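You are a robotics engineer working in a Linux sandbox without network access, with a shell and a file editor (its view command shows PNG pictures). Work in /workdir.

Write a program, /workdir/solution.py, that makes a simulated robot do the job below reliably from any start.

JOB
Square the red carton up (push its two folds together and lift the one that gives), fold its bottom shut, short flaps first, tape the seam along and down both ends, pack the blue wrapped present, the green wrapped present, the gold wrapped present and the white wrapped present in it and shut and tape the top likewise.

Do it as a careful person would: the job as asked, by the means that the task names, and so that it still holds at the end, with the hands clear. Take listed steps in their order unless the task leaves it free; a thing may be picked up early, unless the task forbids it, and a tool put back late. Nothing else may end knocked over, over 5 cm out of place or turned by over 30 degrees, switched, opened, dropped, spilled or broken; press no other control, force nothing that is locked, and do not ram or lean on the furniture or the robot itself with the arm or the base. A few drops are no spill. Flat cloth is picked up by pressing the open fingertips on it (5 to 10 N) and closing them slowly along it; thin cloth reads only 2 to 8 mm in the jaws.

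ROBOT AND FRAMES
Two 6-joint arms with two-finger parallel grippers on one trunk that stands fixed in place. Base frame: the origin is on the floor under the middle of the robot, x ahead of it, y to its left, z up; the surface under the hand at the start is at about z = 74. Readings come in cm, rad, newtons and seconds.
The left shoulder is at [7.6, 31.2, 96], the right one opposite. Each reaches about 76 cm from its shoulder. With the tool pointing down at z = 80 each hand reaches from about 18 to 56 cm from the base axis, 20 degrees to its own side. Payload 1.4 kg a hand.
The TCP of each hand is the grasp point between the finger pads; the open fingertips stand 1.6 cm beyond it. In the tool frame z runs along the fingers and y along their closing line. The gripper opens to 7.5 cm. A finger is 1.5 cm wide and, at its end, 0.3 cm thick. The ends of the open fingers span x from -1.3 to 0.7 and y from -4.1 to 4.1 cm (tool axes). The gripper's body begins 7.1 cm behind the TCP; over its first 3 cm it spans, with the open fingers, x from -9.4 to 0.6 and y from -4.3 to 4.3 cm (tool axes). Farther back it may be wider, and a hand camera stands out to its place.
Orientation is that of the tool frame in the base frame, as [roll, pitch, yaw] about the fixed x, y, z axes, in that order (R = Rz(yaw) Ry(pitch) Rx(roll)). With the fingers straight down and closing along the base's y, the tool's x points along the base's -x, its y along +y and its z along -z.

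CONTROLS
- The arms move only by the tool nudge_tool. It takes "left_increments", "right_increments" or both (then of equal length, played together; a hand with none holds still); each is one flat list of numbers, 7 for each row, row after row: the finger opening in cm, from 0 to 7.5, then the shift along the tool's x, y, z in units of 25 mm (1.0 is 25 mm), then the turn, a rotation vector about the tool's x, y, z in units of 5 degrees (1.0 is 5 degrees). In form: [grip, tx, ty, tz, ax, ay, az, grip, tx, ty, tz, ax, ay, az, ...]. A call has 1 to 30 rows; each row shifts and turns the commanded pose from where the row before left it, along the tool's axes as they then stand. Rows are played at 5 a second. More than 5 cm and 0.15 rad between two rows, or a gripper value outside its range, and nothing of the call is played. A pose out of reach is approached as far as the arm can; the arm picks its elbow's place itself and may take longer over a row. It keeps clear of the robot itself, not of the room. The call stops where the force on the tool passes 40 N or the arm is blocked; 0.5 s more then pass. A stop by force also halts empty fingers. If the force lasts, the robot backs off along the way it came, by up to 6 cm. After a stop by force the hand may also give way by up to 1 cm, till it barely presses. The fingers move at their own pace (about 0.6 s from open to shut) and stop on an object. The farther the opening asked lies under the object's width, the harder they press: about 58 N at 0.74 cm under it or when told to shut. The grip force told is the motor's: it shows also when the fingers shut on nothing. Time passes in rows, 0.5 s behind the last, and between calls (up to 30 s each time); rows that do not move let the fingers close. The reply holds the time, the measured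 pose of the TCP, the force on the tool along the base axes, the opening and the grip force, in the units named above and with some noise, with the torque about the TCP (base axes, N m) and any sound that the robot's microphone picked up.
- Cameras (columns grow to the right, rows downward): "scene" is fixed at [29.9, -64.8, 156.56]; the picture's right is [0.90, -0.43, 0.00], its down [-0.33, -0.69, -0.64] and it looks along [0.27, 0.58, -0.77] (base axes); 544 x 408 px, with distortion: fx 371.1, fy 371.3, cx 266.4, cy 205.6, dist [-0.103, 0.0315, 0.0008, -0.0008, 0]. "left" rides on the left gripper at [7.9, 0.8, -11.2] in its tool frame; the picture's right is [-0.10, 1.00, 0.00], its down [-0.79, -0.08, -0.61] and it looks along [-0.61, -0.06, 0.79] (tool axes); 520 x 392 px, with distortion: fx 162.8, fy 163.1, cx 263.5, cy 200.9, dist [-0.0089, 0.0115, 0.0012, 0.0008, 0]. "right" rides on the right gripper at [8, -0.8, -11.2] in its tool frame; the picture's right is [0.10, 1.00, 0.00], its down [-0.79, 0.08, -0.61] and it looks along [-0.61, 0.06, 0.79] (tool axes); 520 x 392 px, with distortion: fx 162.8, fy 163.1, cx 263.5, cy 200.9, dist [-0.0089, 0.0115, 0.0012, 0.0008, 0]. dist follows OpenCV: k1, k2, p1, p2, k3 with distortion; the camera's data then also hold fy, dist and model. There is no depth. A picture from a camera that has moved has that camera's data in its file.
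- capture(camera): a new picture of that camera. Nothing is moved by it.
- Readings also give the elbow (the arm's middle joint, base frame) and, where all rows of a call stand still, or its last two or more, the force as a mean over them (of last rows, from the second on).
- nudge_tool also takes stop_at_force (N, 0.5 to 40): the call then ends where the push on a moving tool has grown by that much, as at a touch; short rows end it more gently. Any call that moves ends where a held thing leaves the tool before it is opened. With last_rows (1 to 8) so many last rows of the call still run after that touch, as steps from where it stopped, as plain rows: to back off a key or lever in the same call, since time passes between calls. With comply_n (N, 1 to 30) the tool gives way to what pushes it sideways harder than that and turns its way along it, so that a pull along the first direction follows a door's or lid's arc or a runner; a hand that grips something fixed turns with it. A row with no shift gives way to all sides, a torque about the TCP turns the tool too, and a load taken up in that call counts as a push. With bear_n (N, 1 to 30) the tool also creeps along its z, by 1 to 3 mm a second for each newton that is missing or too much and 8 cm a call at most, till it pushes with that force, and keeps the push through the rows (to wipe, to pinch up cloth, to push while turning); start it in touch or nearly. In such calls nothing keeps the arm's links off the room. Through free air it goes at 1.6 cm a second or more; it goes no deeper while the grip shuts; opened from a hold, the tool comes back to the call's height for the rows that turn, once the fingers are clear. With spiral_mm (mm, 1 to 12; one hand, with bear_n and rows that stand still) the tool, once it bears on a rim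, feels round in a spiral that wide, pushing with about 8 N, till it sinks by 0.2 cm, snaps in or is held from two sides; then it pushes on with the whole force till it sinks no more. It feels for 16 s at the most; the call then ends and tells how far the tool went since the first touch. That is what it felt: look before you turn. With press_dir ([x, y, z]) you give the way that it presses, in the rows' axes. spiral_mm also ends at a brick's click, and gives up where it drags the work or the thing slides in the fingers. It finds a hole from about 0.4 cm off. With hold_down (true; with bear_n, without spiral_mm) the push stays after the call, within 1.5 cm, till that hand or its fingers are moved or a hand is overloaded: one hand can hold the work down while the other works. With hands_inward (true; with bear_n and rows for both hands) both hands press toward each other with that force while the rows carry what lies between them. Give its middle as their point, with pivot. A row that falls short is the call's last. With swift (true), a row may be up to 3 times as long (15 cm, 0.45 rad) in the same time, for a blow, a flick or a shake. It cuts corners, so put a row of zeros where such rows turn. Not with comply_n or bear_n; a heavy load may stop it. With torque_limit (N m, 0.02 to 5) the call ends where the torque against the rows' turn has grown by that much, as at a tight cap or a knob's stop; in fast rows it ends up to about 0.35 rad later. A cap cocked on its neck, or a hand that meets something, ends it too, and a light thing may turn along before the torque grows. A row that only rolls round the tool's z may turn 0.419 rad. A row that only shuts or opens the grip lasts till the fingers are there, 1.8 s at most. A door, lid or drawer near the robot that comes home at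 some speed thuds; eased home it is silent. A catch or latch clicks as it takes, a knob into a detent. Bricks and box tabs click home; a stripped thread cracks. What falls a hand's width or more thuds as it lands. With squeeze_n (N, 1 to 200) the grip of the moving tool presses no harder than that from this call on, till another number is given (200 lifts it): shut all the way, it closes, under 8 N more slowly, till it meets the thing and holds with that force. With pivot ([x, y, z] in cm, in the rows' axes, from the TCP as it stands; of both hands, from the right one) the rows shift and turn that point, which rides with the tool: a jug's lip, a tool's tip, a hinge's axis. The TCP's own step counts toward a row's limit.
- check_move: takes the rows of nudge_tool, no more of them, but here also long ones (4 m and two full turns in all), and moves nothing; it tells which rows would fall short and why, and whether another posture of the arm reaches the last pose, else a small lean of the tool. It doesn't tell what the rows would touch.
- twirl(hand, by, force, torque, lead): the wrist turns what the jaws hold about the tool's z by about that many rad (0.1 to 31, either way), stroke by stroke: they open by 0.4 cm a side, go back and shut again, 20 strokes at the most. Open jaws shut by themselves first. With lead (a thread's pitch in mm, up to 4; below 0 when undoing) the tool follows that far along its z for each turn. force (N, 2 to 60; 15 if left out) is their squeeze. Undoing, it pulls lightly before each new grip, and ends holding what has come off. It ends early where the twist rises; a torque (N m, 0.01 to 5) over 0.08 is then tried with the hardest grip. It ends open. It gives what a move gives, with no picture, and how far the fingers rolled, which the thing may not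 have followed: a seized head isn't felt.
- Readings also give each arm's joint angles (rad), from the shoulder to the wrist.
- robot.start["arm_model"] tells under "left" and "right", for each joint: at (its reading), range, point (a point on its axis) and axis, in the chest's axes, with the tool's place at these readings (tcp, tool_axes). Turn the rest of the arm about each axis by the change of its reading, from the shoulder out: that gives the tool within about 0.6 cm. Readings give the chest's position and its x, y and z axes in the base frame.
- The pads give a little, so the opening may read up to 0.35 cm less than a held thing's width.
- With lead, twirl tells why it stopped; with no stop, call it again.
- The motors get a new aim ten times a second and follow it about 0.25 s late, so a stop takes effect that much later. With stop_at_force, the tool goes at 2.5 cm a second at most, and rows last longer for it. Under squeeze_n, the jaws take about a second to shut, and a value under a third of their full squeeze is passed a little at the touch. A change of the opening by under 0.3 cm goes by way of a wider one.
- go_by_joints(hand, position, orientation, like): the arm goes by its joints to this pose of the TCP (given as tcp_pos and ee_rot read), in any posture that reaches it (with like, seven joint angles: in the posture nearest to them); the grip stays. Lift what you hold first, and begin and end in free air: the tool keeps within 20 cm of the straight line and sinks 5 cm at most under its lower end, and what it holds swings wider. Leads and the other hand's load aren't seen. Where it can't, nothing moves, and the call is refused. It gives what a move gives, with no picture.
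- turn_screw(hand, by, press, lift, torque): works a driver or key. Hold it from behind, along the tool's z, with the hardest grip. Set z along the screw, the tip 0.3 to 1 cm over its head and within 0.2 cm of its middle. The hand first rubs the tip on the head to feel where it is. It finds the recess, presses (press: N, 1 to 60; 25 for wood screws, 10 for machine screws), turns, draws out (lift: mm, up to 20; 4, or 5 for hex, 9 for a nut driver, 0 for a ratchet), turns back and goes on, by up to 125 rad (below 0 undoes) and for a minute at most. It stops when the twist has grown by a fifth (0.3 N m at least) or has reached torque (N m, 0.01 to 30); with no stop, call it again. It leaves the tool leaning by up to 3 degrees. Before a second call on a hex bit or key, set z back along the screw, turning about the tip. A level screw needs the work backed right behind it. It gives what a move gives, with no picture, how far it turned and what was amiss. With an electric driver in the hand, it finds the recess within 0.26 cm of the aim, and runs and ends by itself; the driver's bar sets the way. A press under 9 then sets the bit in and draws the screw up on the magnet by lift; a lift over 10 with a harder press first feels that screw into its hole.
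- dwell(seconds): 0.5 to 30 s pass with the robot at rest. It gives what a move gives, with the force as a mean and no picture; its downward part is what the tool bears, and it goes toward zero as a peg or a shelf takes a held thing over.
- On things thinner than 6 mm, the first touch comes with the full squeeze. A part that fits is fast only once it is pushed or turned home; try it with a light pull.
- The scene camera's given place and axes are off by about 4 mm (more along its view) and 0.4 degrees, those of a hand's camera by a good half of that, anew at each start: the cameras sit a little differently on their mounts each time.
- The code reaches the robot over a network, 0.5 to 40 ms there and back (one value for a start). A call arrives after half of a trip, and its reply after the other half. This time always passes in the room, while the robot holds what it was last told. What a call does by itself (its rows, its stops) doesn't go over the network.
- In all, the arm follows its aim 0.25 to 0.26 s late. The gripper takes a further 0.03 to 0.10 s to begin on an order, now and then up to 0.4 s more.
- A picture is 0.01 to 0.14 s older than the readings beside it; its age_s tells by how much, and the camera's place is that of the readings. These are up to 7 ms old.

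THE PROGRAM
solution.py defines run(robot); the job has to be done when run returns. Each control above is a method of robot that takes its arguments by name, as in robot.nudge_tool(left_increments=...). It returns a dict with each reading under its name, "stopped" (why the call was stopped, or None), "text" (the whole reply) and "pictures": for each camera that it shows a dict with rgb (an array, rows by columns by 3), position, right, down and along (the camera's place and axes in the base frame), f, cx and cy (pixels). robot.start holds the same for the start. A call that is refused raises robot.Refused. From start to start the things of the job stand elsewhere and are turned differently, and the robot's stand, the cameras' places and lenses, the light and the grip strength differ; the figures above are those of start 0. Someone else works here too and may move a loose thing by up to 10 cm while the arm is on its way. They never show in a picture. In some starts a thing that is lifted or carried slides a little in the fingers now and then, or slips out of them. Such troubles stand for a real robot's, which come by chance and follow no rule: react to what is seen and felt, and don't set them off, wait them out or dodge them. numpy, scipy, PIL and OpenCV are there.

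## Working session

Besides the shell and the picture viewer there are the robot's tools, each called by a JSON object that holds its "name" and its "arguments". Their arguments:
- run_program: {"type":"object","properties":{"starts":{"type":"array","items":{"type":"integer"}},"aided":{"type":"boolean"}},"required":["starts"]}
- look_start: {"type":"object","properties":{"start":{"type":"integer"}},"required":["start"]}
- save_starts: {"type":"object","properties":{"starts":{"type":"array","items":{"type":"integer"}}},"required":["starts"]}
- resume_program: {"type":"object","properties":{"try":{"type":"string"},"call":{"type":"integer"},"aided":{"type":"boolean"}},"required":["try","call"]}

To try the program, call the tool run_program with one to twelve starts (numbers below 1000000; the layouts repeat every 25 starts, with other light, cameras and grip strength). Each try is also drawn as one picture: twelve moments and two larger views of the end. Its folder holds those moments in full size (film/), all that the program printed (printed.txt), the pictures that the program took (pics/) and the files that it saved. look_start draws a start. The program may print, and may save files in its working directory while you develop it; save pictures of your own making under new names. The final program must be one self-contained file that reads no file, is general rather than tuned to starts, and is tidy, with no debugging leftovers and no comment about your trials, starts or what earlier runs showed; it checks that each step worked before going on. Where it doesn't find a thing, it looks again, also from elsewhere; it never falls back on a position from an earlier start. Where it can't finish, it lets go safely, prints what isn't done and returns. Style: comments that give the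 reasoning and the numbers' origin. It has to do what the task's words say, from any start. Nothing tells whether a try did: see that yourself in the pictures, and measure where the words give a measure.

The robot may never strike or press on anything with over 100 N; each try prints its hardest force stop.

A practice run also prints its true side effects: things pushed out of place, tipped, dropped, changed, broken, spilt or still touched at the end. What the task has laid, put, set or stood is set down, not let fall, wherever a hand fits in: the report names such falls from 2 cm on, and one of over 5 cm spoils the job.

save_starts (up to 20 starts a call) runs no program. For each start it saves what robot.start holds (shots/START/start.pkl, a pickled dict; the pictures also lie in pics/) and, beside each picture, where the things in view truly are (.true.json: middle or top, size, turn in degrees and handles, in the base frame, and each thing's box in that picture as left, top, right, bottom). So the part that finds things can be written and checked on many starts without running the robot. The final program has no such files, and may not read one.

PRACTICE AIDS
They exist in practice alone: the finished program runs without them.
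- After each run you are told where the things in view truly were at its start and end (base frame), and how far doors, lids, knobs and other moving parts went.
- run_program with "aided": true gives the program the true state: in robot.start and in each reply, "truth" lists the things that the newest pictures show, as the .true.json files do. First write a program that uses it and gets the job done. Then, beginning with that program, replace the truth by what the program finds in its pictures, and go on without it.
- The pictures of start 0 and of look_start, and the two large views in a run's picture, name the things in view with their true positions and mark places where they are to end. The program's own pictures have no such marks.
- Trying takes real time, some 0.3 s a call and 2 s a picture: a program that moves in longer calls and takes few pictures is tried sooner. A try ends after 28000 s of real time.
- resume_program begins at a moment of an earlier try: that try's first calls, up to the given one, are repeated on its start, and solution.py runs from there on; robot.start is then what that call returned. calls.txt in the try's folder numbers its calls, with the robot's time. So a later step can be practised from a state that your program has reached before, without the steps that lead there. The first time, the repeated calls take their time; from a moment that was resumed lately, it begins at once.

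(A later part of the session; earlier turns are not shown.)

View /workdir/view/m0.jpg

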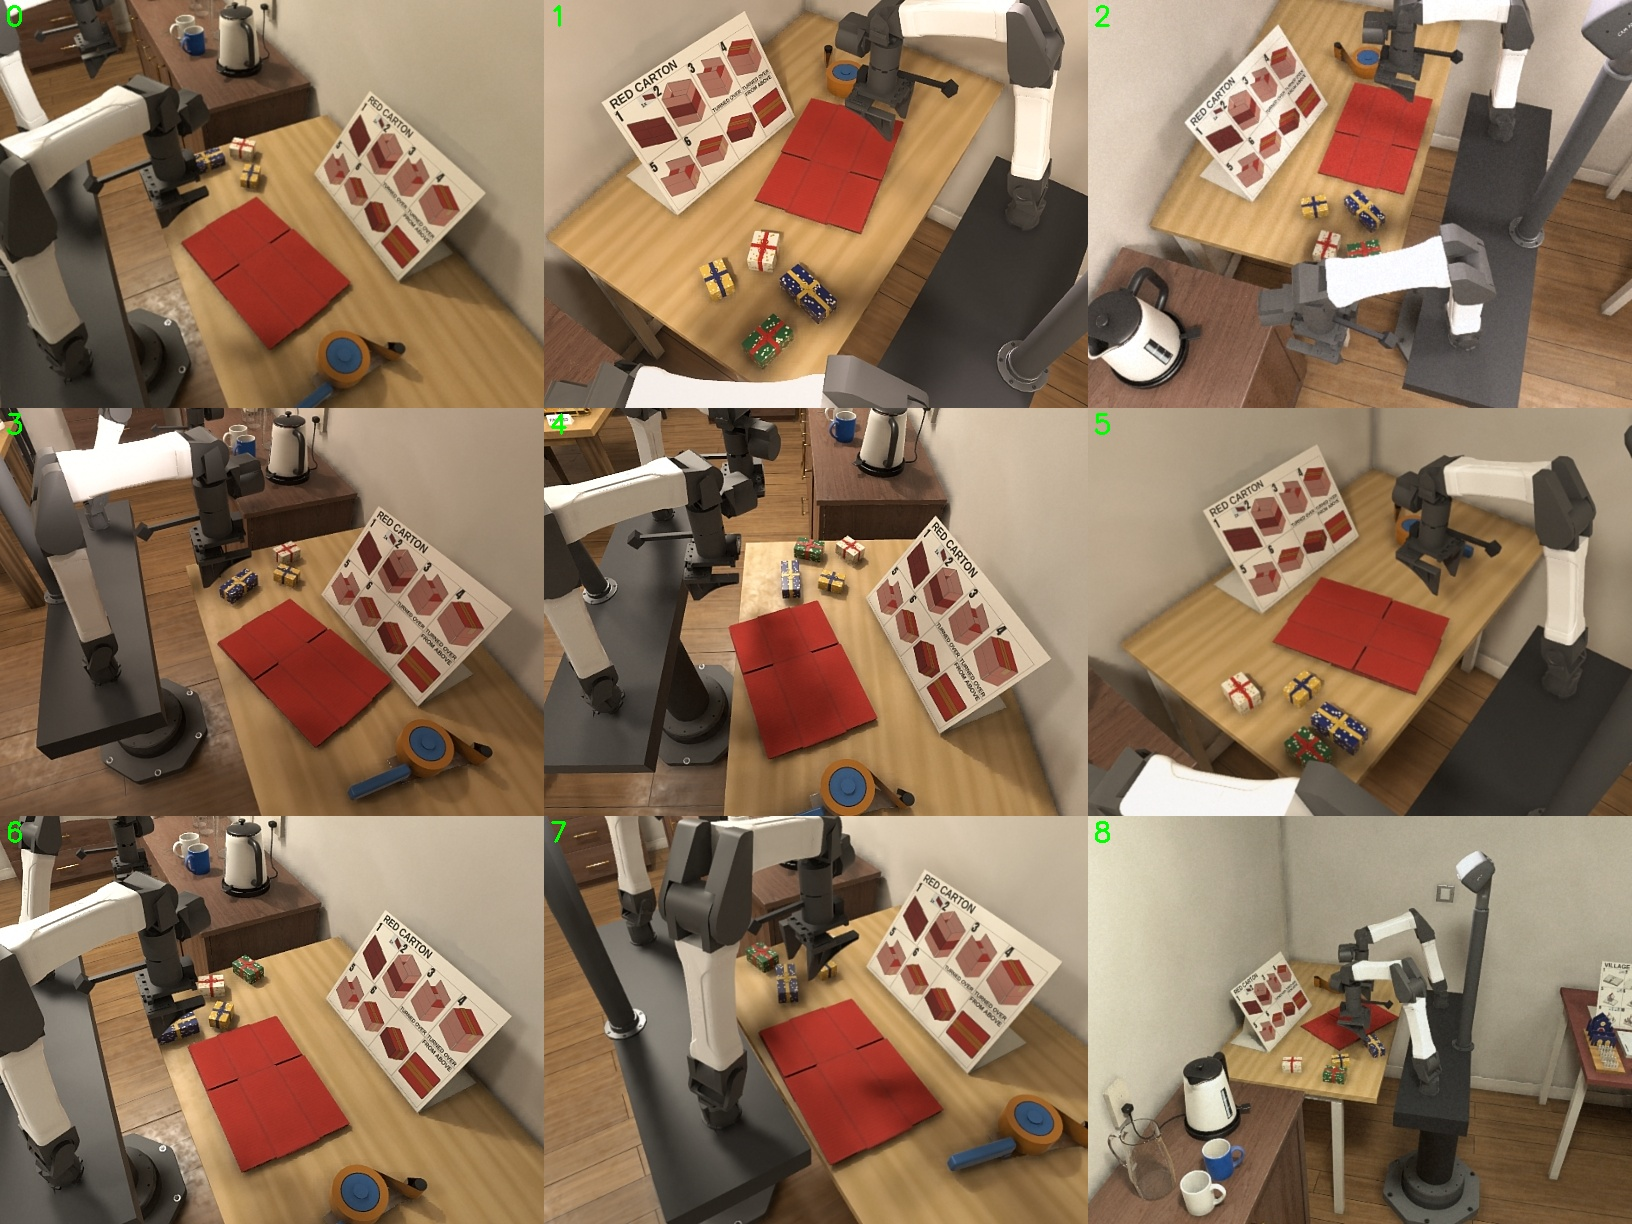

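View /workdir/view/m1.jpg

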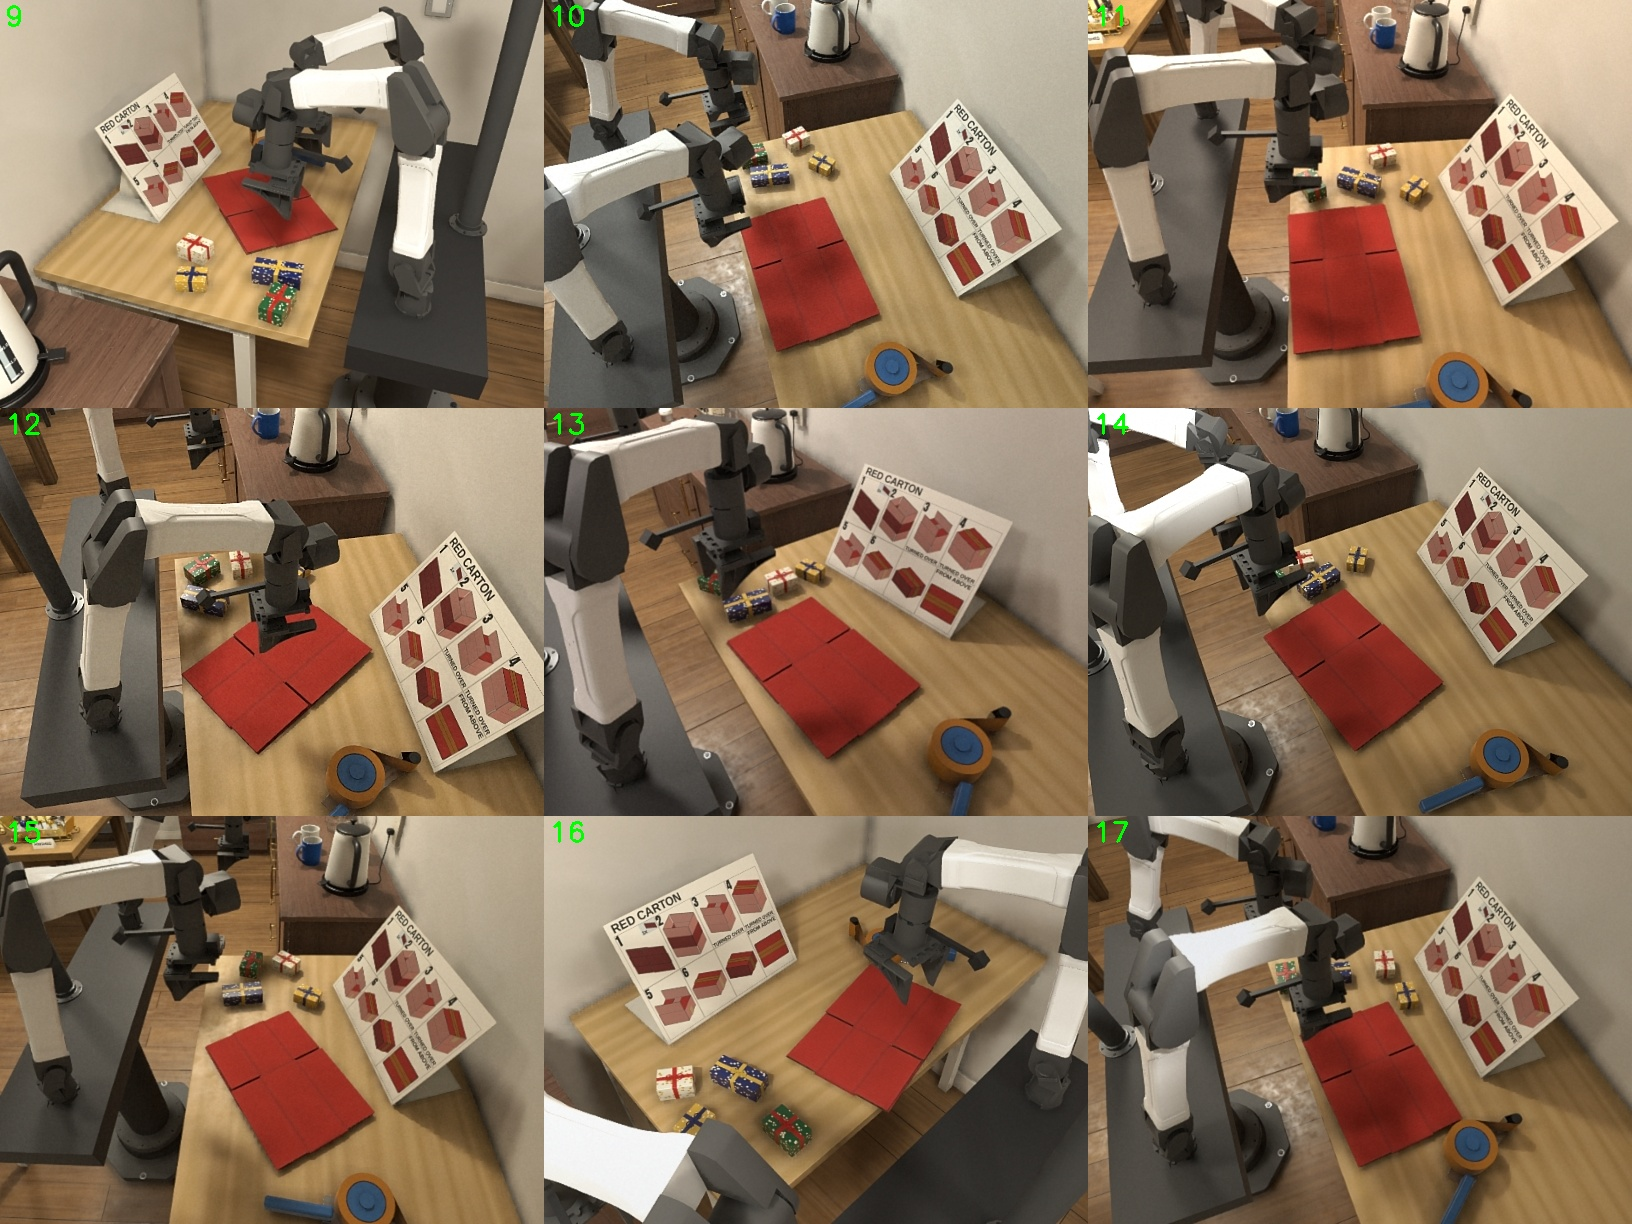

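View /workdir/view/m2.jpg

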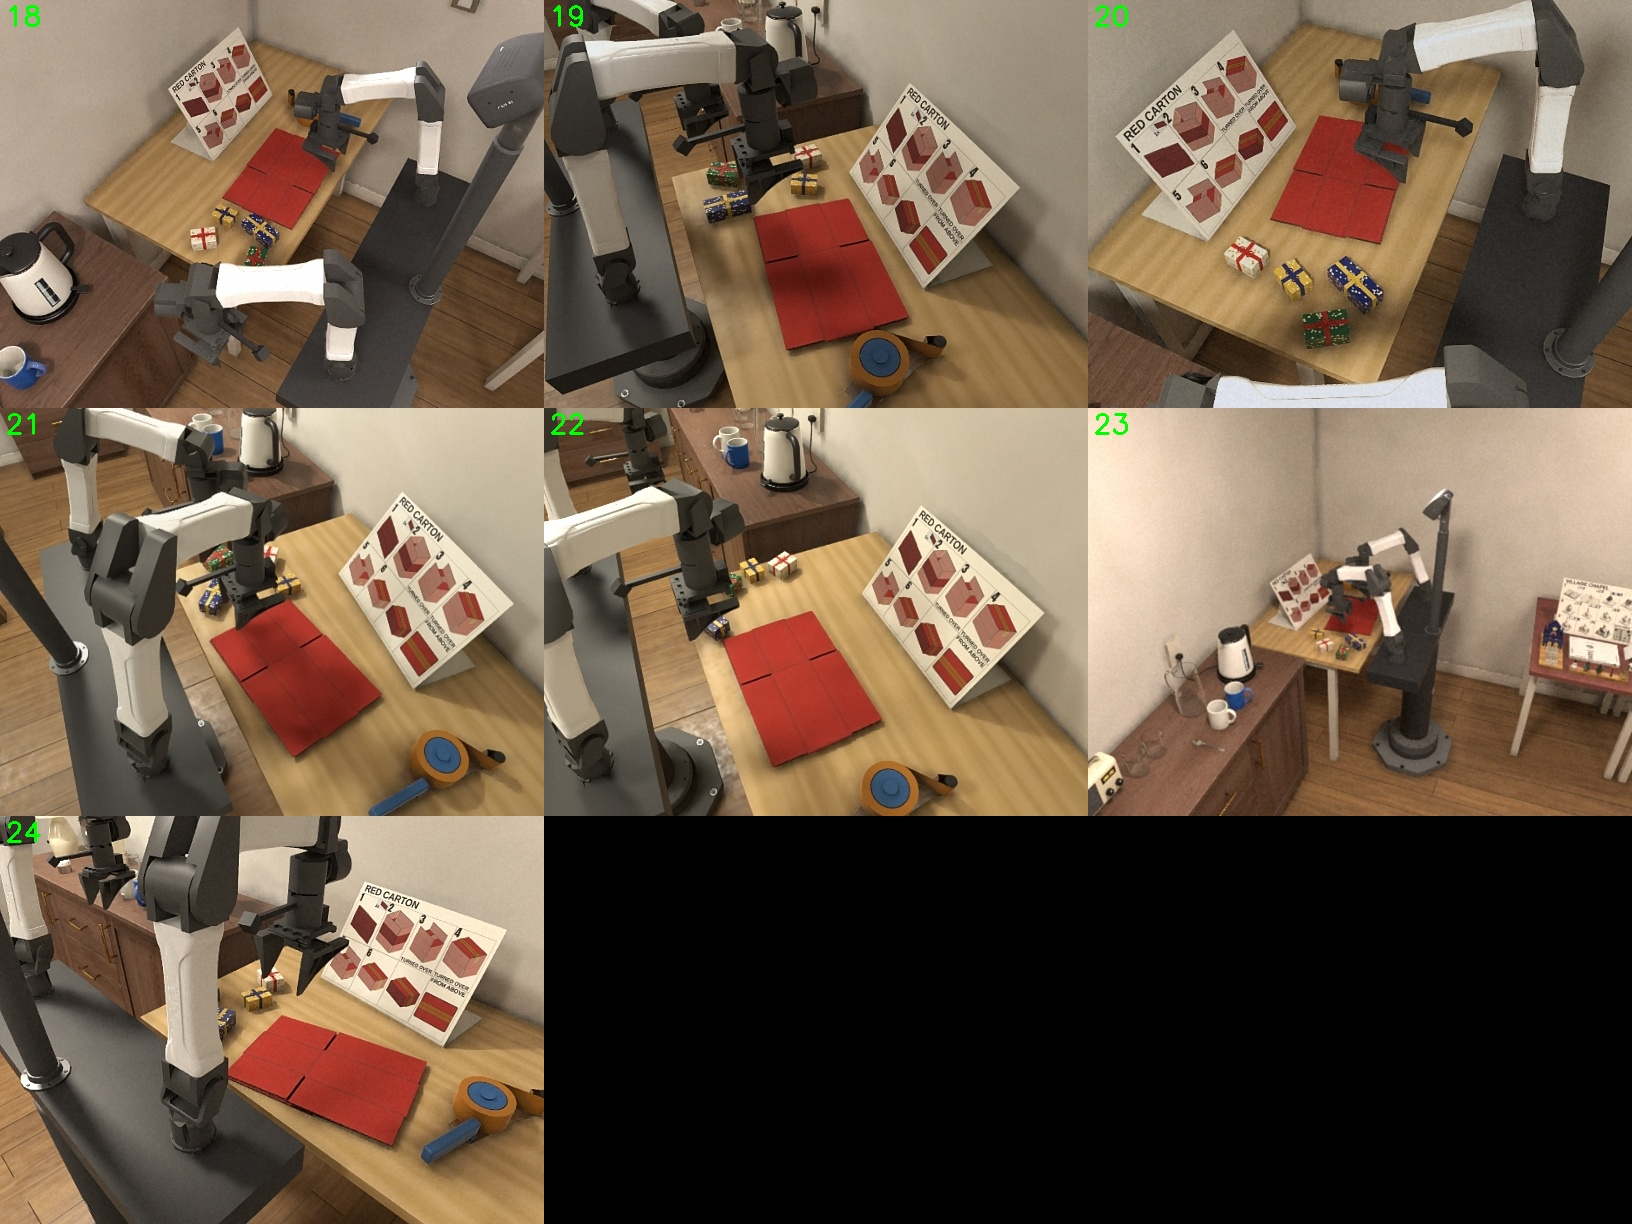

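```bash
cd /workdir; mkdir -p src; cat > src/base0.py <<'E'
import numpy as np, cv2, json, pickle, time
from scipy.spatial.transform import Rotation as Rot
np.set_printoptions(precision=2, suppress=True, linewidth=160)
def unit(v):
    v=np.asarray(v,float); return v/np.linalg.norm(v)
def rv(v): return Rot.from_rotvec(v).as_matrix()
def lg(R): return Rot.from_matrix(R).as_rotvec()
def frame(z,x):
    z=unit(z); x=np.asarray(x,float); x=unit(x-z*(x@z)); return np.column_stack([x,np.cross(z,x),z])
class Kin:
    def __init__(s,m,chest):
        k=[0,1,3,4,5,6]
        s.at=np.array(m['at'])[k]; s.lim=np.array(m['range'])[k]
        s.pt=np.array(m['point'])[k]+chest; s.ax=np.array([unit(m['axis'][i]) for i in k])
        s.tcp=np.array(m['tcp'])+chest; s.R=Rot.from_matrix(np.array(m['tool_axes']).T).as_matrix()
        s.K=[np.array([[0,-a[2],a[1]],[a[2],0,-a[0]],[-a[1],a[0],0]]) for a in s.ax]
        s.K2=[K@K for K in s.K]
    def fk(s,q,full=False):
        R=np.eye(3); t=np.zeros(3); P=[];A=[]
        for i in range(6):
            P.append(R@s.pt[i]+t); A.append(R@s.ax[i])
            d=q[i]-s.at[i]; Q=np.eye(3)+np.sin(d)*s.K[i]+(1-np.cos(d))*s.K2[i]
            t=t+R@(s.pt[i]-Q@s.pt[i]); R=R@Q
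        p=R@s.tcp+t
        if full: return p,R@s.R,np.array(P),np.array(A)
        return p,R@s.R
    def ik(s,p,R,q,n=60):
        q=np.array(q,float)
        for _ in range(n):
            pp,RR,P,A=s.fk(q,True)
            e=np.r_[p-pp,20*lg(R@RR.T)]
            if np.abs(e).max()<1e-3: break
            J=np.vstack([np.cross(A,pp-P).T,20*A.T])
            dq=np.linalg.solve(J.T@J+0.5*np.eye(6),J.T@e)
            dq*=min(1,0.3/np.abs(dq).max())
            q=np.clip(q+dq,s.lim[:,0],s.lim[:,1])
        return q,np.linalg.norm(e)
class Bot:
    def __init__(s,robot):
        s.r=robot; s.last=robot.start; s.cmd={}; s.grip={}
        for h in ('left','right'):
            s.cmd[h]=s.pose(h); s.grip[h]=min(7.5,s.last[h+'_finger_gap'])
    def pose(s,h):
        return np.array(s.last[h+'_tcp_pos'],float),Rot.from_euler('xyz',s.last[h+'_ee_rot']).as_matrix()
    def rows(s,h,p,R,n,grip):
        p0,R0=s.cmd[h]; w=lg(R0.T@R)/n; out=[]
        for i in range(n):
            Ri=R0@rv(w*i); out+= [grip]+list(Ri.T@(p-p0)/n/2.5)+list(w/np.radians(5))
        return [float(x) for x in out]
    def move(s,h,p,R=None,grip=None,step=3.0,**kw):
        p=np.array(p,float); p0,R0=s.cmd[h]; R=R0 if R is None else R
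        if grip is not None: s.grip[h]=grip
        n=int(max(1,np.ceil(np.linalg.norm(p-p0)/step),np.ceil(np.linalg.norm(lg(R0.T@R))/0.12)))
        rows=s.rows(h,p,R,n,s.grip[h])
        for k in range(0,n,30):
            s.last=s.r.nudge_tool(**{h+'_increments':rows[7*k:7*k+210]},**kw)
        s.cmd[h]=(p,R)
        pm,Rm=s.pose(h)
        print(h,'t',s.last['time_s'],'cmd',p,'err',pm-p,np.degrees(lg(Rm@R.T)),'F',s.last[h+'_wrist_force'],s.last['stopped'],list(s.last.get('pictures',{})))
E
cat > src/e1.py <<'E'
def run(robot):
    import os
    print(os.getcwd(), os.listdir('.'), [a for a in dir(robot) if not a.startswith('_')])
    b=Bot(robot)
    print(robot.start['truth'])
    t=time.time()
    D=frame([0,0,-1],[-1,0,0])
    b.move('right',[42,-45,98],frame([-.3,0,-1],[-1,0,0]))
    print(b.last['text']); print(b.last.keys())
    r=robot.capture(camera='right'); print(r['text']); print(r['truth'])
    b.move('right',[45,-25,98],frame([0.5,0,-1],[-1,0,0]))
    r=robot.capture(camera='right')
    for i in range(3):
        b.move('right',b.cmd['right'][0])
    b.move('left',[35,20,100],frame([0,0,-1],[-1,0,0]))
    r=robot.capture(camera='left')
    r=robot.capture(camera='scene')
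    print(time.time()-t)
    print(robot.check_move(right_increments=[7.5,-20,0,0,0,0,0])['text'])
E
cat src/base0.py src/e1.py > solution.py
```

```text
(no output)
```

{"name": "run_program", "arguments": {"starts": [0], "aided": true}}

```text
start 0: the program ran to its end; ended at 8 s after 11 calls; force stops 0; side effects: none; picture: runs/004_start0/film.png
truly, at the start (base frame, cm): red carton middle [48.7, -10.9, 74.2], turned -76.0 degrees; wrapped present middle [49.8, 21.9, 75.9], turned 5.0 degrees; red carton inside top [44.4, -12.0, 82.3], turned -76.0 degrees; wrapped present middle [35.5, 23.5, 76.0], turned 139.0 degrees; wrapped present middle [60.2, 10.0, 75.7], turned -127.0 degrees; wrapped present middle [62.8, 22.3, 76.0], turned -41.0 degrees; red carton left bottom flap middle [39.5, -10.1, 74.8], turned to 0.0 degrees (shut 90.0, open 0.0); red carton front bottom flap middle [39.8, -13.1, 74.2], turned to 0.0 degrees (shut 90.0, open 0.0); red carton left wall middle [48.0, -8.0, 74.8], turned to 2.0 degrees (shut 90.0, open 0.0); red carton back bottom flap middle [43.6, -28.6, 75.1], turned to 0.0 degrees (shut 90.0, open 0.0); red carton back wall middle [52.5, -26.4, 75.1], turned to 178.0 degrees (shut 90.0, open 0.0); red carton left top flap middle [56.5, -5.9, 74.8], turned to 0.0 degrees (shut 90.0, open 0.0); red carton front top flap middle [57.6, -8.7, 74.2], turned to 0.0 degrees (shut 90.0, open 0.0); red carton back top flap middle [61.4, -24.3, 75.1], turned to 0.0 degrees (shut 90.0, open 0.0)
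truly, at the end (base frame, cm): red carton middle [48.7, -10.9, 74.2], turned -76.0 degrees; wrapped present middle [49.8, 21.9, 75.9], turned 5.0 degrees; red carton inside top [44.4, -12.0, 82.3], turned -76.0 degrees; wrapped present middle [35.5, 23.5, 76.0], turned 139.0 degrees; wrapped present middle [60.2, 10.0, 75.7], turned -127.0 degrees; wrapped present middle [62.8, 22.3, 76.0], turned -41.0 degrees; red carton left bottom flap middle [39.5, -10.1, 74.8], turned to 0.0 degrees (shut 90.0, open 0.0); red carton front bottom flap middle [39.8, -13.1, 74.2], turned to 0.0 degrees (shut 90.0, open 0.0); red carton left wall middle [48.0, -8.0, 74.8], turned to 2.0 degrees (shut 90.0, open 0.0); red carton left top flap middle [56.5, -5.9, 74.8], turned to 0.0 degrees (shut 90.0, open 0.0); red carton front top flap middle [57.6, -8.7, 74.2], turned to 0.0 degrees (shut 90.0, open 0.0); red carton back bottom flap middle [43.6, -28.6, 75.1], turned to 0.0 degrees (shut 90.0, open 0.0); red carton back wall middle [52.5, -26.4, 75.1], turned to 178.0 degrees (shut 90.0, open 0.0); red carton back top flap middle [61.4, -24.3, 75.1], turned to 0.0 degrees (shut 90.0, open 0.0)
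truly, parts that move: red carton left bottom flap turns from 90 (shut) to 0 (open) degrees: 0 at the start, 0 to 0 on the way, 0 at the end; red carton front bottom flap turns from 90 (shut) to 0 (open) degrees: 0 at the start, 0 to 0 on the way, 0 at the end; red carton left wall turns from 90 (shut) to 0 (open) degrees: 2 at the start, 2 to 2 on the way, 2 at the end; red carton back bottom flap turns from 90 (shut) to 0 (open) degrees: 0 at the start, 0 to 0 on the way, 0 at the end; red carton back wall turns from 90 (shut) to 0 (open) degrees: 178 at the start, 178 to 178 on the way, 178 at the end; red carton left top flap turns from 90 (shut) to 0 (open) degrees: 0 at the start, 0 to 0 on the way, 0 at the end; red carton front top flap turns from 90 (shut) to 0 (open) degrees: 0 at the start, 0 to 0 on the way, 0 at the end; red carton back top flap turns from 90 (shut) to 0 (open) degrees: 0 at the start, 0 to 0 on the way, 0 at the end
75.1], 'handles': [[41.4, -32.8, 75.1]], 'moves': 'turns', 'axis': [0.24, -0.97, 0.0], 'pivot': [47.6, -27.6, 75.1], 'now': 0.0, 'shut_open': [90.0, 0.0]}, {'name': 'red carton front bottom flap', 'centre': [39.8, -13.1, 74.2], 'handles': [[35.8, -10.4, 74.2]], 'moves': 'turns', 'axis': [-0.24, 0.97, 0.0], 'pivot': [43.8, -12.1, 74.2], 'now': 0.0, 'shut_open': [90.0, 0.0]}, {'name': 'red carton left bottom flap', 'centre': [39.5, -10.1, 74.8], 'handles': [[37.0, -13.3, 74.9]], 'moves': 'turns', 'axis': [0.24, -0.97, 0.03], 'pivot': [43.4, -9.1, 74.8], 'now': 0.0, 'shut_open': [90.0, 0.0]}, {'name': 'red carton back wall', 'centre': [52.5, -26.4, 75.1], 'moves': 'turns', 'axis': [-0.97, -0.24, 0.0], 'pivot': [55.1, -37.1, 74.9], 'now': 178.0, 'shut_open': [90.0, 0.0]}, {'name': 'red carton left wall', 'centre': [48.0, -8.0, 74.8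], 'moves': 'turns', 'axis': [-0.97, -0.24, 0.0], 'pivot': [49.9, -15.8, 74.9], 'now': 2.0, 'shut_open': [90.0, 0.0]}, {'name': 'red carton back top flap', 'centre': [61.4, -24.3, 75.1], 'handles': [[64.5, -23.5, 75.1]], 'moves': 'turns', 'axis': [-0.24, 0.97, 0.0], 'pivot': [57.4, -25.2, 75.1], 'now': 0.0, 'shut_open': [90.0, 0.0]}, {'name': 'red carton front top flap', 'centre': [57.6, -8.7, 74.2], 'handles': [[60.7, -8.0, 74.2]], 'moves': 'turns', 'axis': [0.24, -0.97, 0.0], 'pivot': [53.6, -9.7, 74.2], 'now': 0.0, 'shut_open': [90.0, 0.0]}, {'name': 'red carton left top flap', 'centre': [56.5, -5.9, 74.8], 'handles': [[59.6, -5.1, 74.8]], 'moves': 'turns', 'axis': [-0.24, 0.97, -0.03], 'pivot': [52.5, -6.9, 74.8], 'now': 0.0, 'shut_open': [90.0, 0.0]}, {'name': 'blue tape gun', 'centre': [51.7, -50.6, 76.9], 'size': [30.7, 12.5, 5.8], 'yaw': 10.0, 'tilt': 0, 'foot_top_z': [74.0, 79.8], 'handles': [[42.8, -53.9, 76.9]]}]
right t 3.5 cmd [ 45. -25.  98.] err [-7.53 19.92  2.68] [  0.4  -10.85   0.06] F [-4.4, -4.6, -4.1] None []
right t 4.3 cmd [ 45. -25.  98.] err [-7.62 20.    2.61] [  0.37 -10.73   0.25] F [-0.6, -0.7, -0.5] None []
right t 5.1 cmd [ 45. -25.  98.] err [-7.62 20.    2.61] [  0.37 -10.73   0.25] F [0.0, -1.0, 0.0] None []
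right t 5.8 cmd [ 45. -25.  98.] err [-7.62 20.    2.61] [  0.37 -10.73   0.25] F [-0.6, -1.9, -1.2] None []
left t 8.3 cmd [ 35.  20. 100.] err [-0.15  0.2   0.12] [ 0.09 -0.11 -0.32] F [-4.0, 1.6, -2.4] None []
10.294963359832764
right hand would fall short: row 1 (row 1: joint 4 at its end (1 is at the shoulder); short by 36.1 cm and 0.0 rad; no clear posture reaches the last pose from here)
```

```bash
cd /workdir; ls runs/004_start0 runs/004_start0/*/; cat runs/004_start0/calls.txt | cut -c1-200; cut -c1-330 runs/004_start0/printed.txt | head -40
```

```text
runs/004_start0:
calls.txt
film
film.png
pics
printed.txt
solution.py

runs/004_start0/film/:
00_0s.png
01_0s.png
02_5s.png
03_5s.png
04_5s.png
05_5s.png
06_8s.png
07_8s.png
08_8s.png
09_8s.png
10_8s.png
11_8s.png

runs/004_start0/pics/:
000_left.json
000_left.png
000_right.json
000_right.png
000_scene.json
000_scene.png
002_right.json
002_right.png
004_right.json
004_right.png
010_left.json
010_left.png
011_scene.json
011_scene.png
1 1.6 s nudge_tool
2 1.6 s capture
3 3.5 s nudge_tool
4 3.6 s capture
5 4.3 s nudge_tool
6 5.1 s nudge_tool
7 5.8 s nudge_tool
8 8.3 s nudge_tool
9 8.4 s capture
10 8.4 s capture
11 8.4 s check_move
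/workdir/runs/004_start0 ['.link', 'solution.py', 'printed.txt', 'pics'] ['Refused', 'start']
[{'name': 'red carton', 'centre': [48.7, -10.9, 74.2], 'size': [22.0, 10.1, 0.4], 'yaw': -76.0, 'tilt': 0, 'foot_top_z': [74.0, 74.3]}, {'name': 'wrapped present', 'centre': [49.8, 21.9, 75.9], 'size': [11.5, 5.2, 3.8], 'yaw': 5.0, 'tilt': 0, 'foot_top_z': [74.0, 77.8]}, {'name': 'red carton inside', 'top': [44.4, -12.0, 82.3], 
right t 1.6 cmd [ 42. -45.  98.] err [-7.33 19.82  1.95] [ -0.11 -11.2   -0.19] F [-4.4, 0.1, -2.5] None []
time_s: 1.6
left_tcp_pos: [25.58, 47.41, 102.31]
left_ee_rot: [3.123, 0.003, -3.136]
left_wrist_force: [-0.4, -0.3, -0.9]
left_wrist_torque: [-0.03, -0.01, 0.02]
left_finger_gap: 7.5
left_gripper_force: 0.0
left_joint angles: [-0.621, 0.093, 0.0, 1.557, 1.478, 1.585, -0.616]
left_elbow: [9.61, 32.6, 122.31]
right_tcp_pos: [34.67, -25.18, 99.95]
right_ee_rot: [-3.14, -0.096, 3.138]
right_wrist_force: [-4.4, 0.1, -2.5]
right_wrist_torque: [0.0, -0.05, -0.08]
right_finger_gap: 7.5
right_gripper_force: 0.1
right_joint angles: [0.138, 0.332, 0.0, 1.381, 1.525, 1.559, 0.141]
right_elbow: [16.49, -28.5, 120.99]
right hand out of reach, approached as far as the arm can: row 5 (row 5: joint 4 at its end (1 is at the shoulder); short by 1.8 cm and 0.017 rad)
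right joints allow a turn about the tool's z of: [1.92, -2.269]
chest position: [-0.01, 0.01, 95.98]
chest axes: [[1.0, 0.0, 0.0], [0.0, 1.0, 0.0], [0.0, 0.0, 1.0]]
dict_keys(['stopped', 'text', 'time_s', 'left_tcp_pos', 'left_ee_rot', 'left_wrist_force', 'left_wrist_torque', 'left_finger_gap', 'left_gripper_force', 'left_joint angles', 'left_elbow', 'right_tcp_pos', 'right_ee_rot', 'right_wrist_force', 'right_wrist_torque', 'right_finger_gap', 'right_gripper_force', 'right_joint angles', '
taken
[{'name': 'red carton', 'centre': [48.7, -10.9, 74.2], 'size': [22.0, 10.1, 0.4], 'yaw': -76.0, 'tilt': 0, 'foot_top_z': [74.0, 74.3]}, {'name': 'wrapped present', 'centre': [49.8, 21.9, 75.9], 'size': [11.5, 5.2, 3.8], 'yaw': 5.0, 'tilt': 0, 'foot_top_z': [74.0, 77.8]}, {'name': 'red carton inside', 'top': [44.4, -12.0, 82.3], 
right t 3.5 cmd [ 45. -25.  98.] err [-7.53 19.92  2.68] [  0.4  -10.85   0.06] F [-4.4, -4.6, -4.1] None []
right t 4.3 cmd [ 45. -25.  98.] err [-7.62 20.    2.61] [  0.37 -10.73   0.25] F [-0.6, -0.7, -0.5] None []
right t 5.1 cmd [ 45. -25.  98.] err [-7.62 20.    2.61] [  0.37 -10.73   0.25] F [0.0, -1.0, 0.0] None []
right t 5.8 cmd [ 45. -25.  98.] err [-7.62 20.    2.61] [  0.37 -10.73   0.25] F [-0.6, -1.9, -1.2] None []
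left t 8.3 cmd [ 35.  20. 100.] err [-0.15  0.2   0.12] [ 0.09 -0.11 -0.32] F [-4.0, 1.6, -2.4] None []
10.294963359832764
right hand would fall short: row 1 (row 1: joint 4 at its end (1 is at the shoulder); short by 36.1 cm and 0.0 rad; no clear posture reaches the last pose from here)
```

View /workdir/runs/004_start0/film.png

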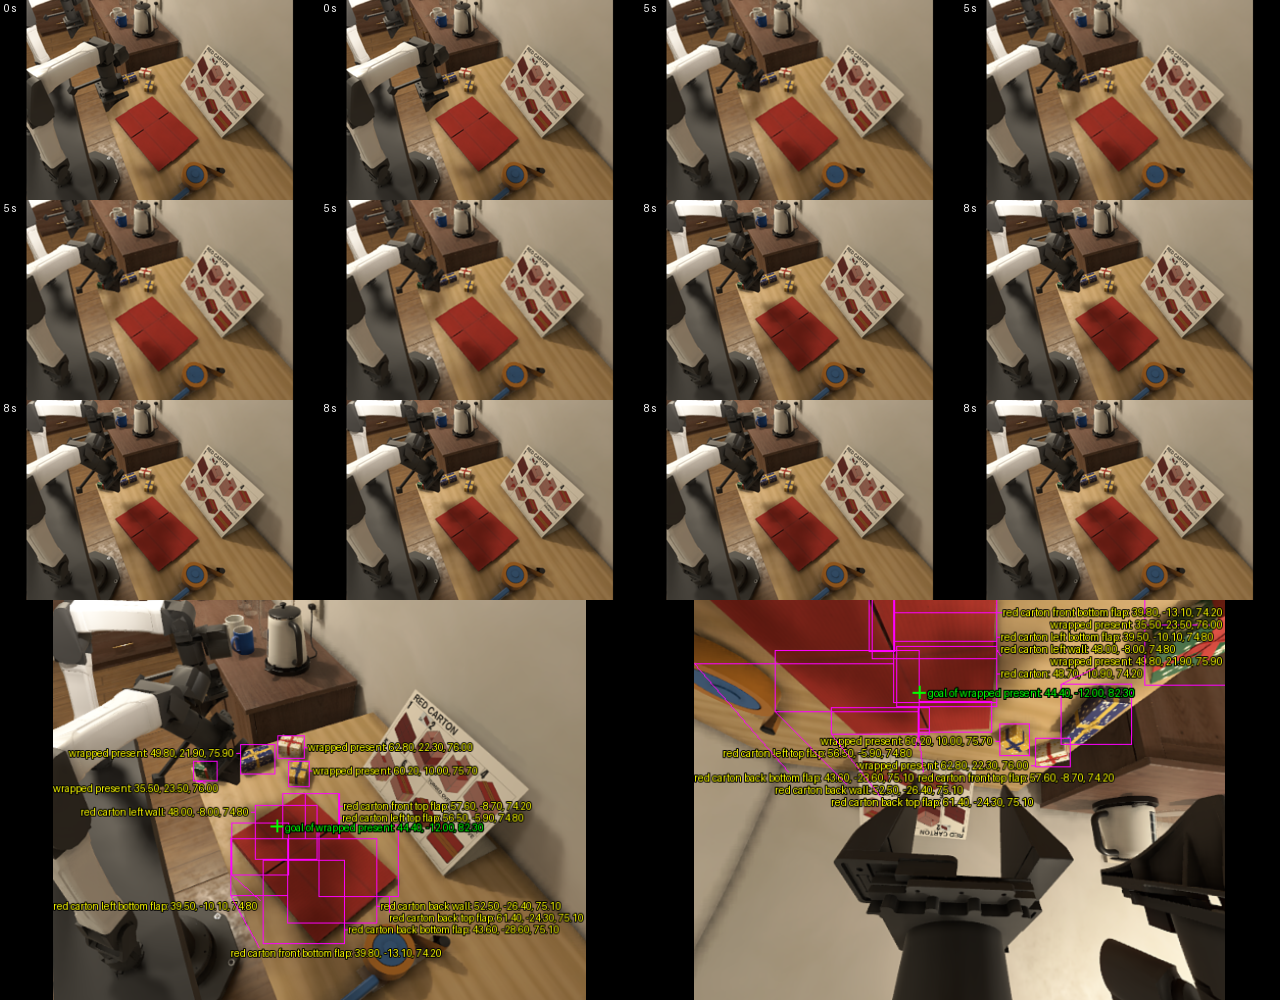

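```bash
cd /workdir; python3 - <<'E'
s=open('src/base0.py').read()
s=s[:s.index('class Bot')]
s+='''
LOG=open('log.txt','w') if __name__!='offline' else None
def log(*a):
    print(*a,file=LOG,flush=True)
QH=np.array([0,0.3,1.5,1.2,1.57,0])
class Bot:
    def __init__(s,robot):
        s.r=robot; s.last=robot.start; s.cmd={}; s.grip={}; s.kin={}; s.q={}; s.n=0; s.rec=[]
        am=robot.start.get('arm_model') or pickle.load(open('/workdir/shots/0/start.pkl','rb'))['arm_model']
        for h in ('left','right'):
            s.kin[h]=Kin(am[h],np.array([0,0,96.]))
            s.sync(h); s.grip[h]=min(7.5,s.last[h+'_finger_gap'])
    def joints(s,h): return np.array(s.last[h+'_joint angles'])[[0,1,3,4,5,6]]
    def sync(s,h): s.cmd[h]=s.pose(h); s.q[h]=s.joints(h)
    def pose(s,h):
        return np.array(s.last[h+'_tcp_pos'],float),Rot.from_euler('xyz',s.last[h+'_ee_rot']).as_matrix()
    def took(s,r,what):
        s.last=r; s.n+=1
        s.rec.append({**{k:v for k,v in r.items() if k!='pictures'},'what':what,'n':s.n,'cmd':dict(s.cmd)})
        pickle.dump(s.rec,open('rec.pkl','wb'))
        extra=[l for l in r['text'].split('\\n') if not l.startswith(('time_s','left_','right_','chest','taken')) and 'allow a turn' not in l]
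        if extra: log('   !!',extra)
    def shot(s,c):
        r=s.r.capture(camera=c); keep=s.last; s.took({**keep,**r},'shot '+c); log(s.n,'shot',c); return r['pictures'][c]
    def play(s,paths,**kw):
        """paths: hand -> list of (p,R,grip)"""
        n=max(len(v) for v in paths.values())
        for k in range(0,n,30):
            args={}; end={}
            for h,v in paths.items():
                v=v+[v[-1]]*(n-len(v)); p0,R0=s.cmd[h]; out=[]
                for p,R,g in v[k:k+30]:
                    out+=[g]+list(R0.T@(p-p0)/2.5)+list(lg(R0.T@R)/np.radians(5)); p0,R0=p,R
                    s.q[h],e=s.kin[h].ik(p,R,s.q[h])
                    if e>0.3: log('   IK short',h,p,s.q[h],e)
                args[h+'_increments']=[float(x) for x in out]; s.cmd[h]=(p0,R0); s.grip[h]=g
            r=s.r.nudge_tool(**args,**kw); s.took(r,'move')
            for h in paths:
                p,R=s.cmd[h]; pm,Rm=s.pose(h)
                log(s.n,h[0],'t',r['time_s'],'at',pm,'err',pm-p,np.degrees(lg(Rm@R.T)).round(1),'F',r[h+'_wrist_force'],'gap',r[h+'_finger_gap'],r['stopped'] or '')
            if r['stopped'] or 'out of reach' in r['text']:
                for h in paths: s.sync(h)
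                return False
        return True
    def line(s,h,p,R=None,grip=None,step=3.0,start=None,n=None):
        p=np.array(p,float); p0,R0=(start or s.cmd[h])[:2]; R=R0 if R is None else R
        g=grip if grip is not None else (start[2] if start and len(start)>2 else s.grip[h])
        w=lg(R0.T@R)
        n=n or int(max(1,np.ceil(np.linalg.norm(p-p0)/step),np.ceil(np.linalg.norm(w)/min(0.13,0.05*step))))
        return [(p0+(p-p0)*i/n,R0@rv(w*i/n),g) for i in range(1,n+1)]
    def solve(s,h,p,R):
        k=s.kin[h]; best=None
        for q0 in (s.q[h],QH):
            q,e=k.ik(np.array(p,float),R,q0,150)
            if best is None or e<best[1]-0.01: best=(q,e)
        return best
    def swing(s,h,p,R,grip=None):
        k=s.kin[h]; q,e=s.solve(h,p,R)
        if e>0.05: log('   cannot reach',h,p,q,e)
        q=np.clip(q,k.lim[:,0]+.02,k.lim[:,1]-.02); q0=s.q[h]; g=s.grip[h] if grip is None else grip
        out=[]; last=s.cmd[h]; prev=None
        for t in np.linspace(0,1,201)[1:]:
            c=k.fk(q0+(q-q0)*t)
            if prev is not None and (np.linalg.norm(c[0]-last[0])>4 or np.linalg.norm(lg(c[1]@last[1].T))>.135): out.append(prev+(g,)); last=prev
            prev=c
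        return out+[prev+(g,)]
    def move(s,h,p,R=None,grip=None,step=3.0,**kw): return s.play({h:s.line(h,p,R,grip,step)},**kw)
    def go(s,h,p,R,grip=None): return s.play({h:s.swing(h,p,R,grip)})
    def by(s,h,d,**kw): return s.move(h,s.cmd[h][0]+np.array(d,float),**kw)
    def truth(s,name):
        return [t for t in s.last.get('truth',[]) if t['name']==name]
'''
open('src/base0.py','w').write(s)
E
cat > src/e1.py <<'E'
def run(robot):
    b=Bot(robot)
    b.go('right',[58,-22,93],frame([1,0.1,-.7],[-1,0,0])); b.shot('right')
    b.go('right',[64,-12,95],frame([1,0.1,-.7],[-1,0,0])); b.shot('right')
    b.go('right',[66,-27,95],frame([1,0.1,-.7],[-1,0,0])); b.shot('right')
    b.go('right',[48,-40,90],frame([0,0,-1],[-1,0,0])); b.shot('right')
    b.go('right',[54,-50,84],frame([0.1,0,-1],[-1,0,0])); b.shot('right')
    b.go('right',[54,-46,84],frame([0.1,0,-1],[0,-1,0])); b.shot('right')
    b.go('right',[54,-52,84],frame([0.3,0,-1],[0,1,0])); b.shot('right')
    b.go('right',[63,-46,83],frame([0.7,0,-1],[0,-1,0])); b.shot('right')
    b.go('right',[63,-45,83],frame([0.7,0,-1],[-1,0,0])); b.shot('right')
    b.go('right',[40,-30,90],frame([0,0,-1],[-1,0,0]))
    for i in range(6): b.by('right',[0,0,0.1])
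    for i in range(6): b.by('right',[0.1,0,0])
    for i in range(6): b.by('right',[0,0.1,0])
E
cat src/base0.py src/e1.py > solution.py
```

```text
(no output)
```

{"name": "run_program", "arguments": {"starts": [0], "aided": true}}

```text
start 0: the program ran to its end; ended at 42 s after 37 calls; force stops 0; side effects: none; picture: runs/005_start0/film.png
truly, at the start (base frame, cm): red carton middle [48.7, -10.9, 74.2], turned -76.0 degrees; wrapped present middle [49.8, 21.9, 75.9], turned 5.0 degrees; red carton inside top [44.4, -12.0, 82.3], turned -76.0 degrees; wrapped present middle [35.5, 23.5, 76.0], turned 139.0 degrees; wrapped present middle [60.2, 10.0, 75.7], turned -127.0 degrees; wrapped present middle [62.8, 22.3, 76.0], turned -41.0 degrees; red carton left bottom flap middle [39.5, -10.1, 74.8], turned to 0.0 degrees (shut 90.0, open 0.0); red carton front bottom flap middle [39.8, -13.1, 74.2], turned to 0.0 degrees (shut 90.0, open 0.0); red carton left wall middle [48.0, -8.0, 74.8], turned to 2.0 degrees (shut 90.0, open 0.0); red carton back bottom flap middle [43.6, -28.6, 75.1], turned to 0.0 degrees (shut 90.0, open 0.0); red carton back wall middle [52.5, -26.4, 75.1], turned to 178.0 degrees (shut 90.0, open 0.0); red carton left top flap middle [56.5, -5.9, 74.8], turned to 0.0 degrees (shut 90.0, open 0.0); red carton front top flap middle [57.6, -8.7, 74.2], turned to 0.0 degrees (shut 90.0, open 0.0); red carton back top flap middle [61.4, -24.3, 75.1], turned to 0.0 degrees (shut 90.0, open 0.0)
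truly, at the end (base frame, cm): red carton middle [48.7, -10.9, 74.2], turned -76.0 degrees; wrapped present middle [49.8, 21.9, 75.9], turned 5.0 degrees; red carton inside top [44.4, -12.0, 82.3], turned -76.0 degrees; wrapped present middle [35.5, 23.5, 76.0], turned 139.0 degrees; wrapped present middle [60.2, 10.0, 75.7], turned -127.0 degrees; wrapped present middle [62.8, 22.3, 76.0], turned -41.0 degrees; red carton back bottom flap middle [43.6, -28.6, 75.1], turned to 0.0 degrees (shut 90.0, open 0.0); red carton back wall middle [52.5, -26.4, 75.1], turned to 178.0 degrees (shut 90.0, open 0.0); red carton front bottom flap middle [39.8, -13.1, 74.2], turned to 0.0 degrees (shut 90.0, open 0.0); red carton left bottom flap middle [39.5, -10.1, 74.8], turned to 0.0 degrees (shut 90.0, open 0.0); red carton back top flap middle [61.4, -24.3, 75.1], turned to 0.0 degrees (shut 90.0, open 0.0); red carton left wall middle [48.0, -8.0, 74.8], turned to 2.0 degrees (shut 90.0, open 0.0); blue tape gun middle [53.7, -51.0, 76.9], turned 5.0 degrees; red carton front top flap middle [57.6, -8.7, 74.2], turned to 0.0 degrees (shut 90.0, open 0.0); red carton left top flap middle [56.5, -5.9, 74.8], turned to 0.0 degrees (shut 90.0, open 0.0)
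truly, parts that move: red carton left bottom flap turns from 90 (shut) to 0 (open) degrees: 0 at the start, 0 to 0 on the way, 0 at the end; red carton front bottom flap turns from 90 (shut) to 0 (open) degrees: 0 at the start, 0 to 0 on the way, 0 at the end; red carton left wall turns from 90 (shut) to 0 (open) degrees: 2 at the start, 2 to 2 on the way, 2 at the end; red carton back bottom flap turns from 90 (shut) to 0 (open) degrees: 0 at the start, 0 to 0 on the way, 0 at the end; red carton back wall turns from 90 (shut) to 0 (open) degrees: 178 at the start, 178 to 178 on the way, 178 at the end; red carton left top flap turns from 90 (shut) to 0 (open) degrees: 0 at the start, 0 to 0 on the way, 0 at the end; red carton front top flap turns from 90 (shut) to 0 (open) degrees: 0 at the start, 0 to 0 on the way, 0 at the end; red carton back top flap turns from 90 (shut) to 0 (open) degrees: 0 at the start, 0 to 0 on the way, 0 at the end
```

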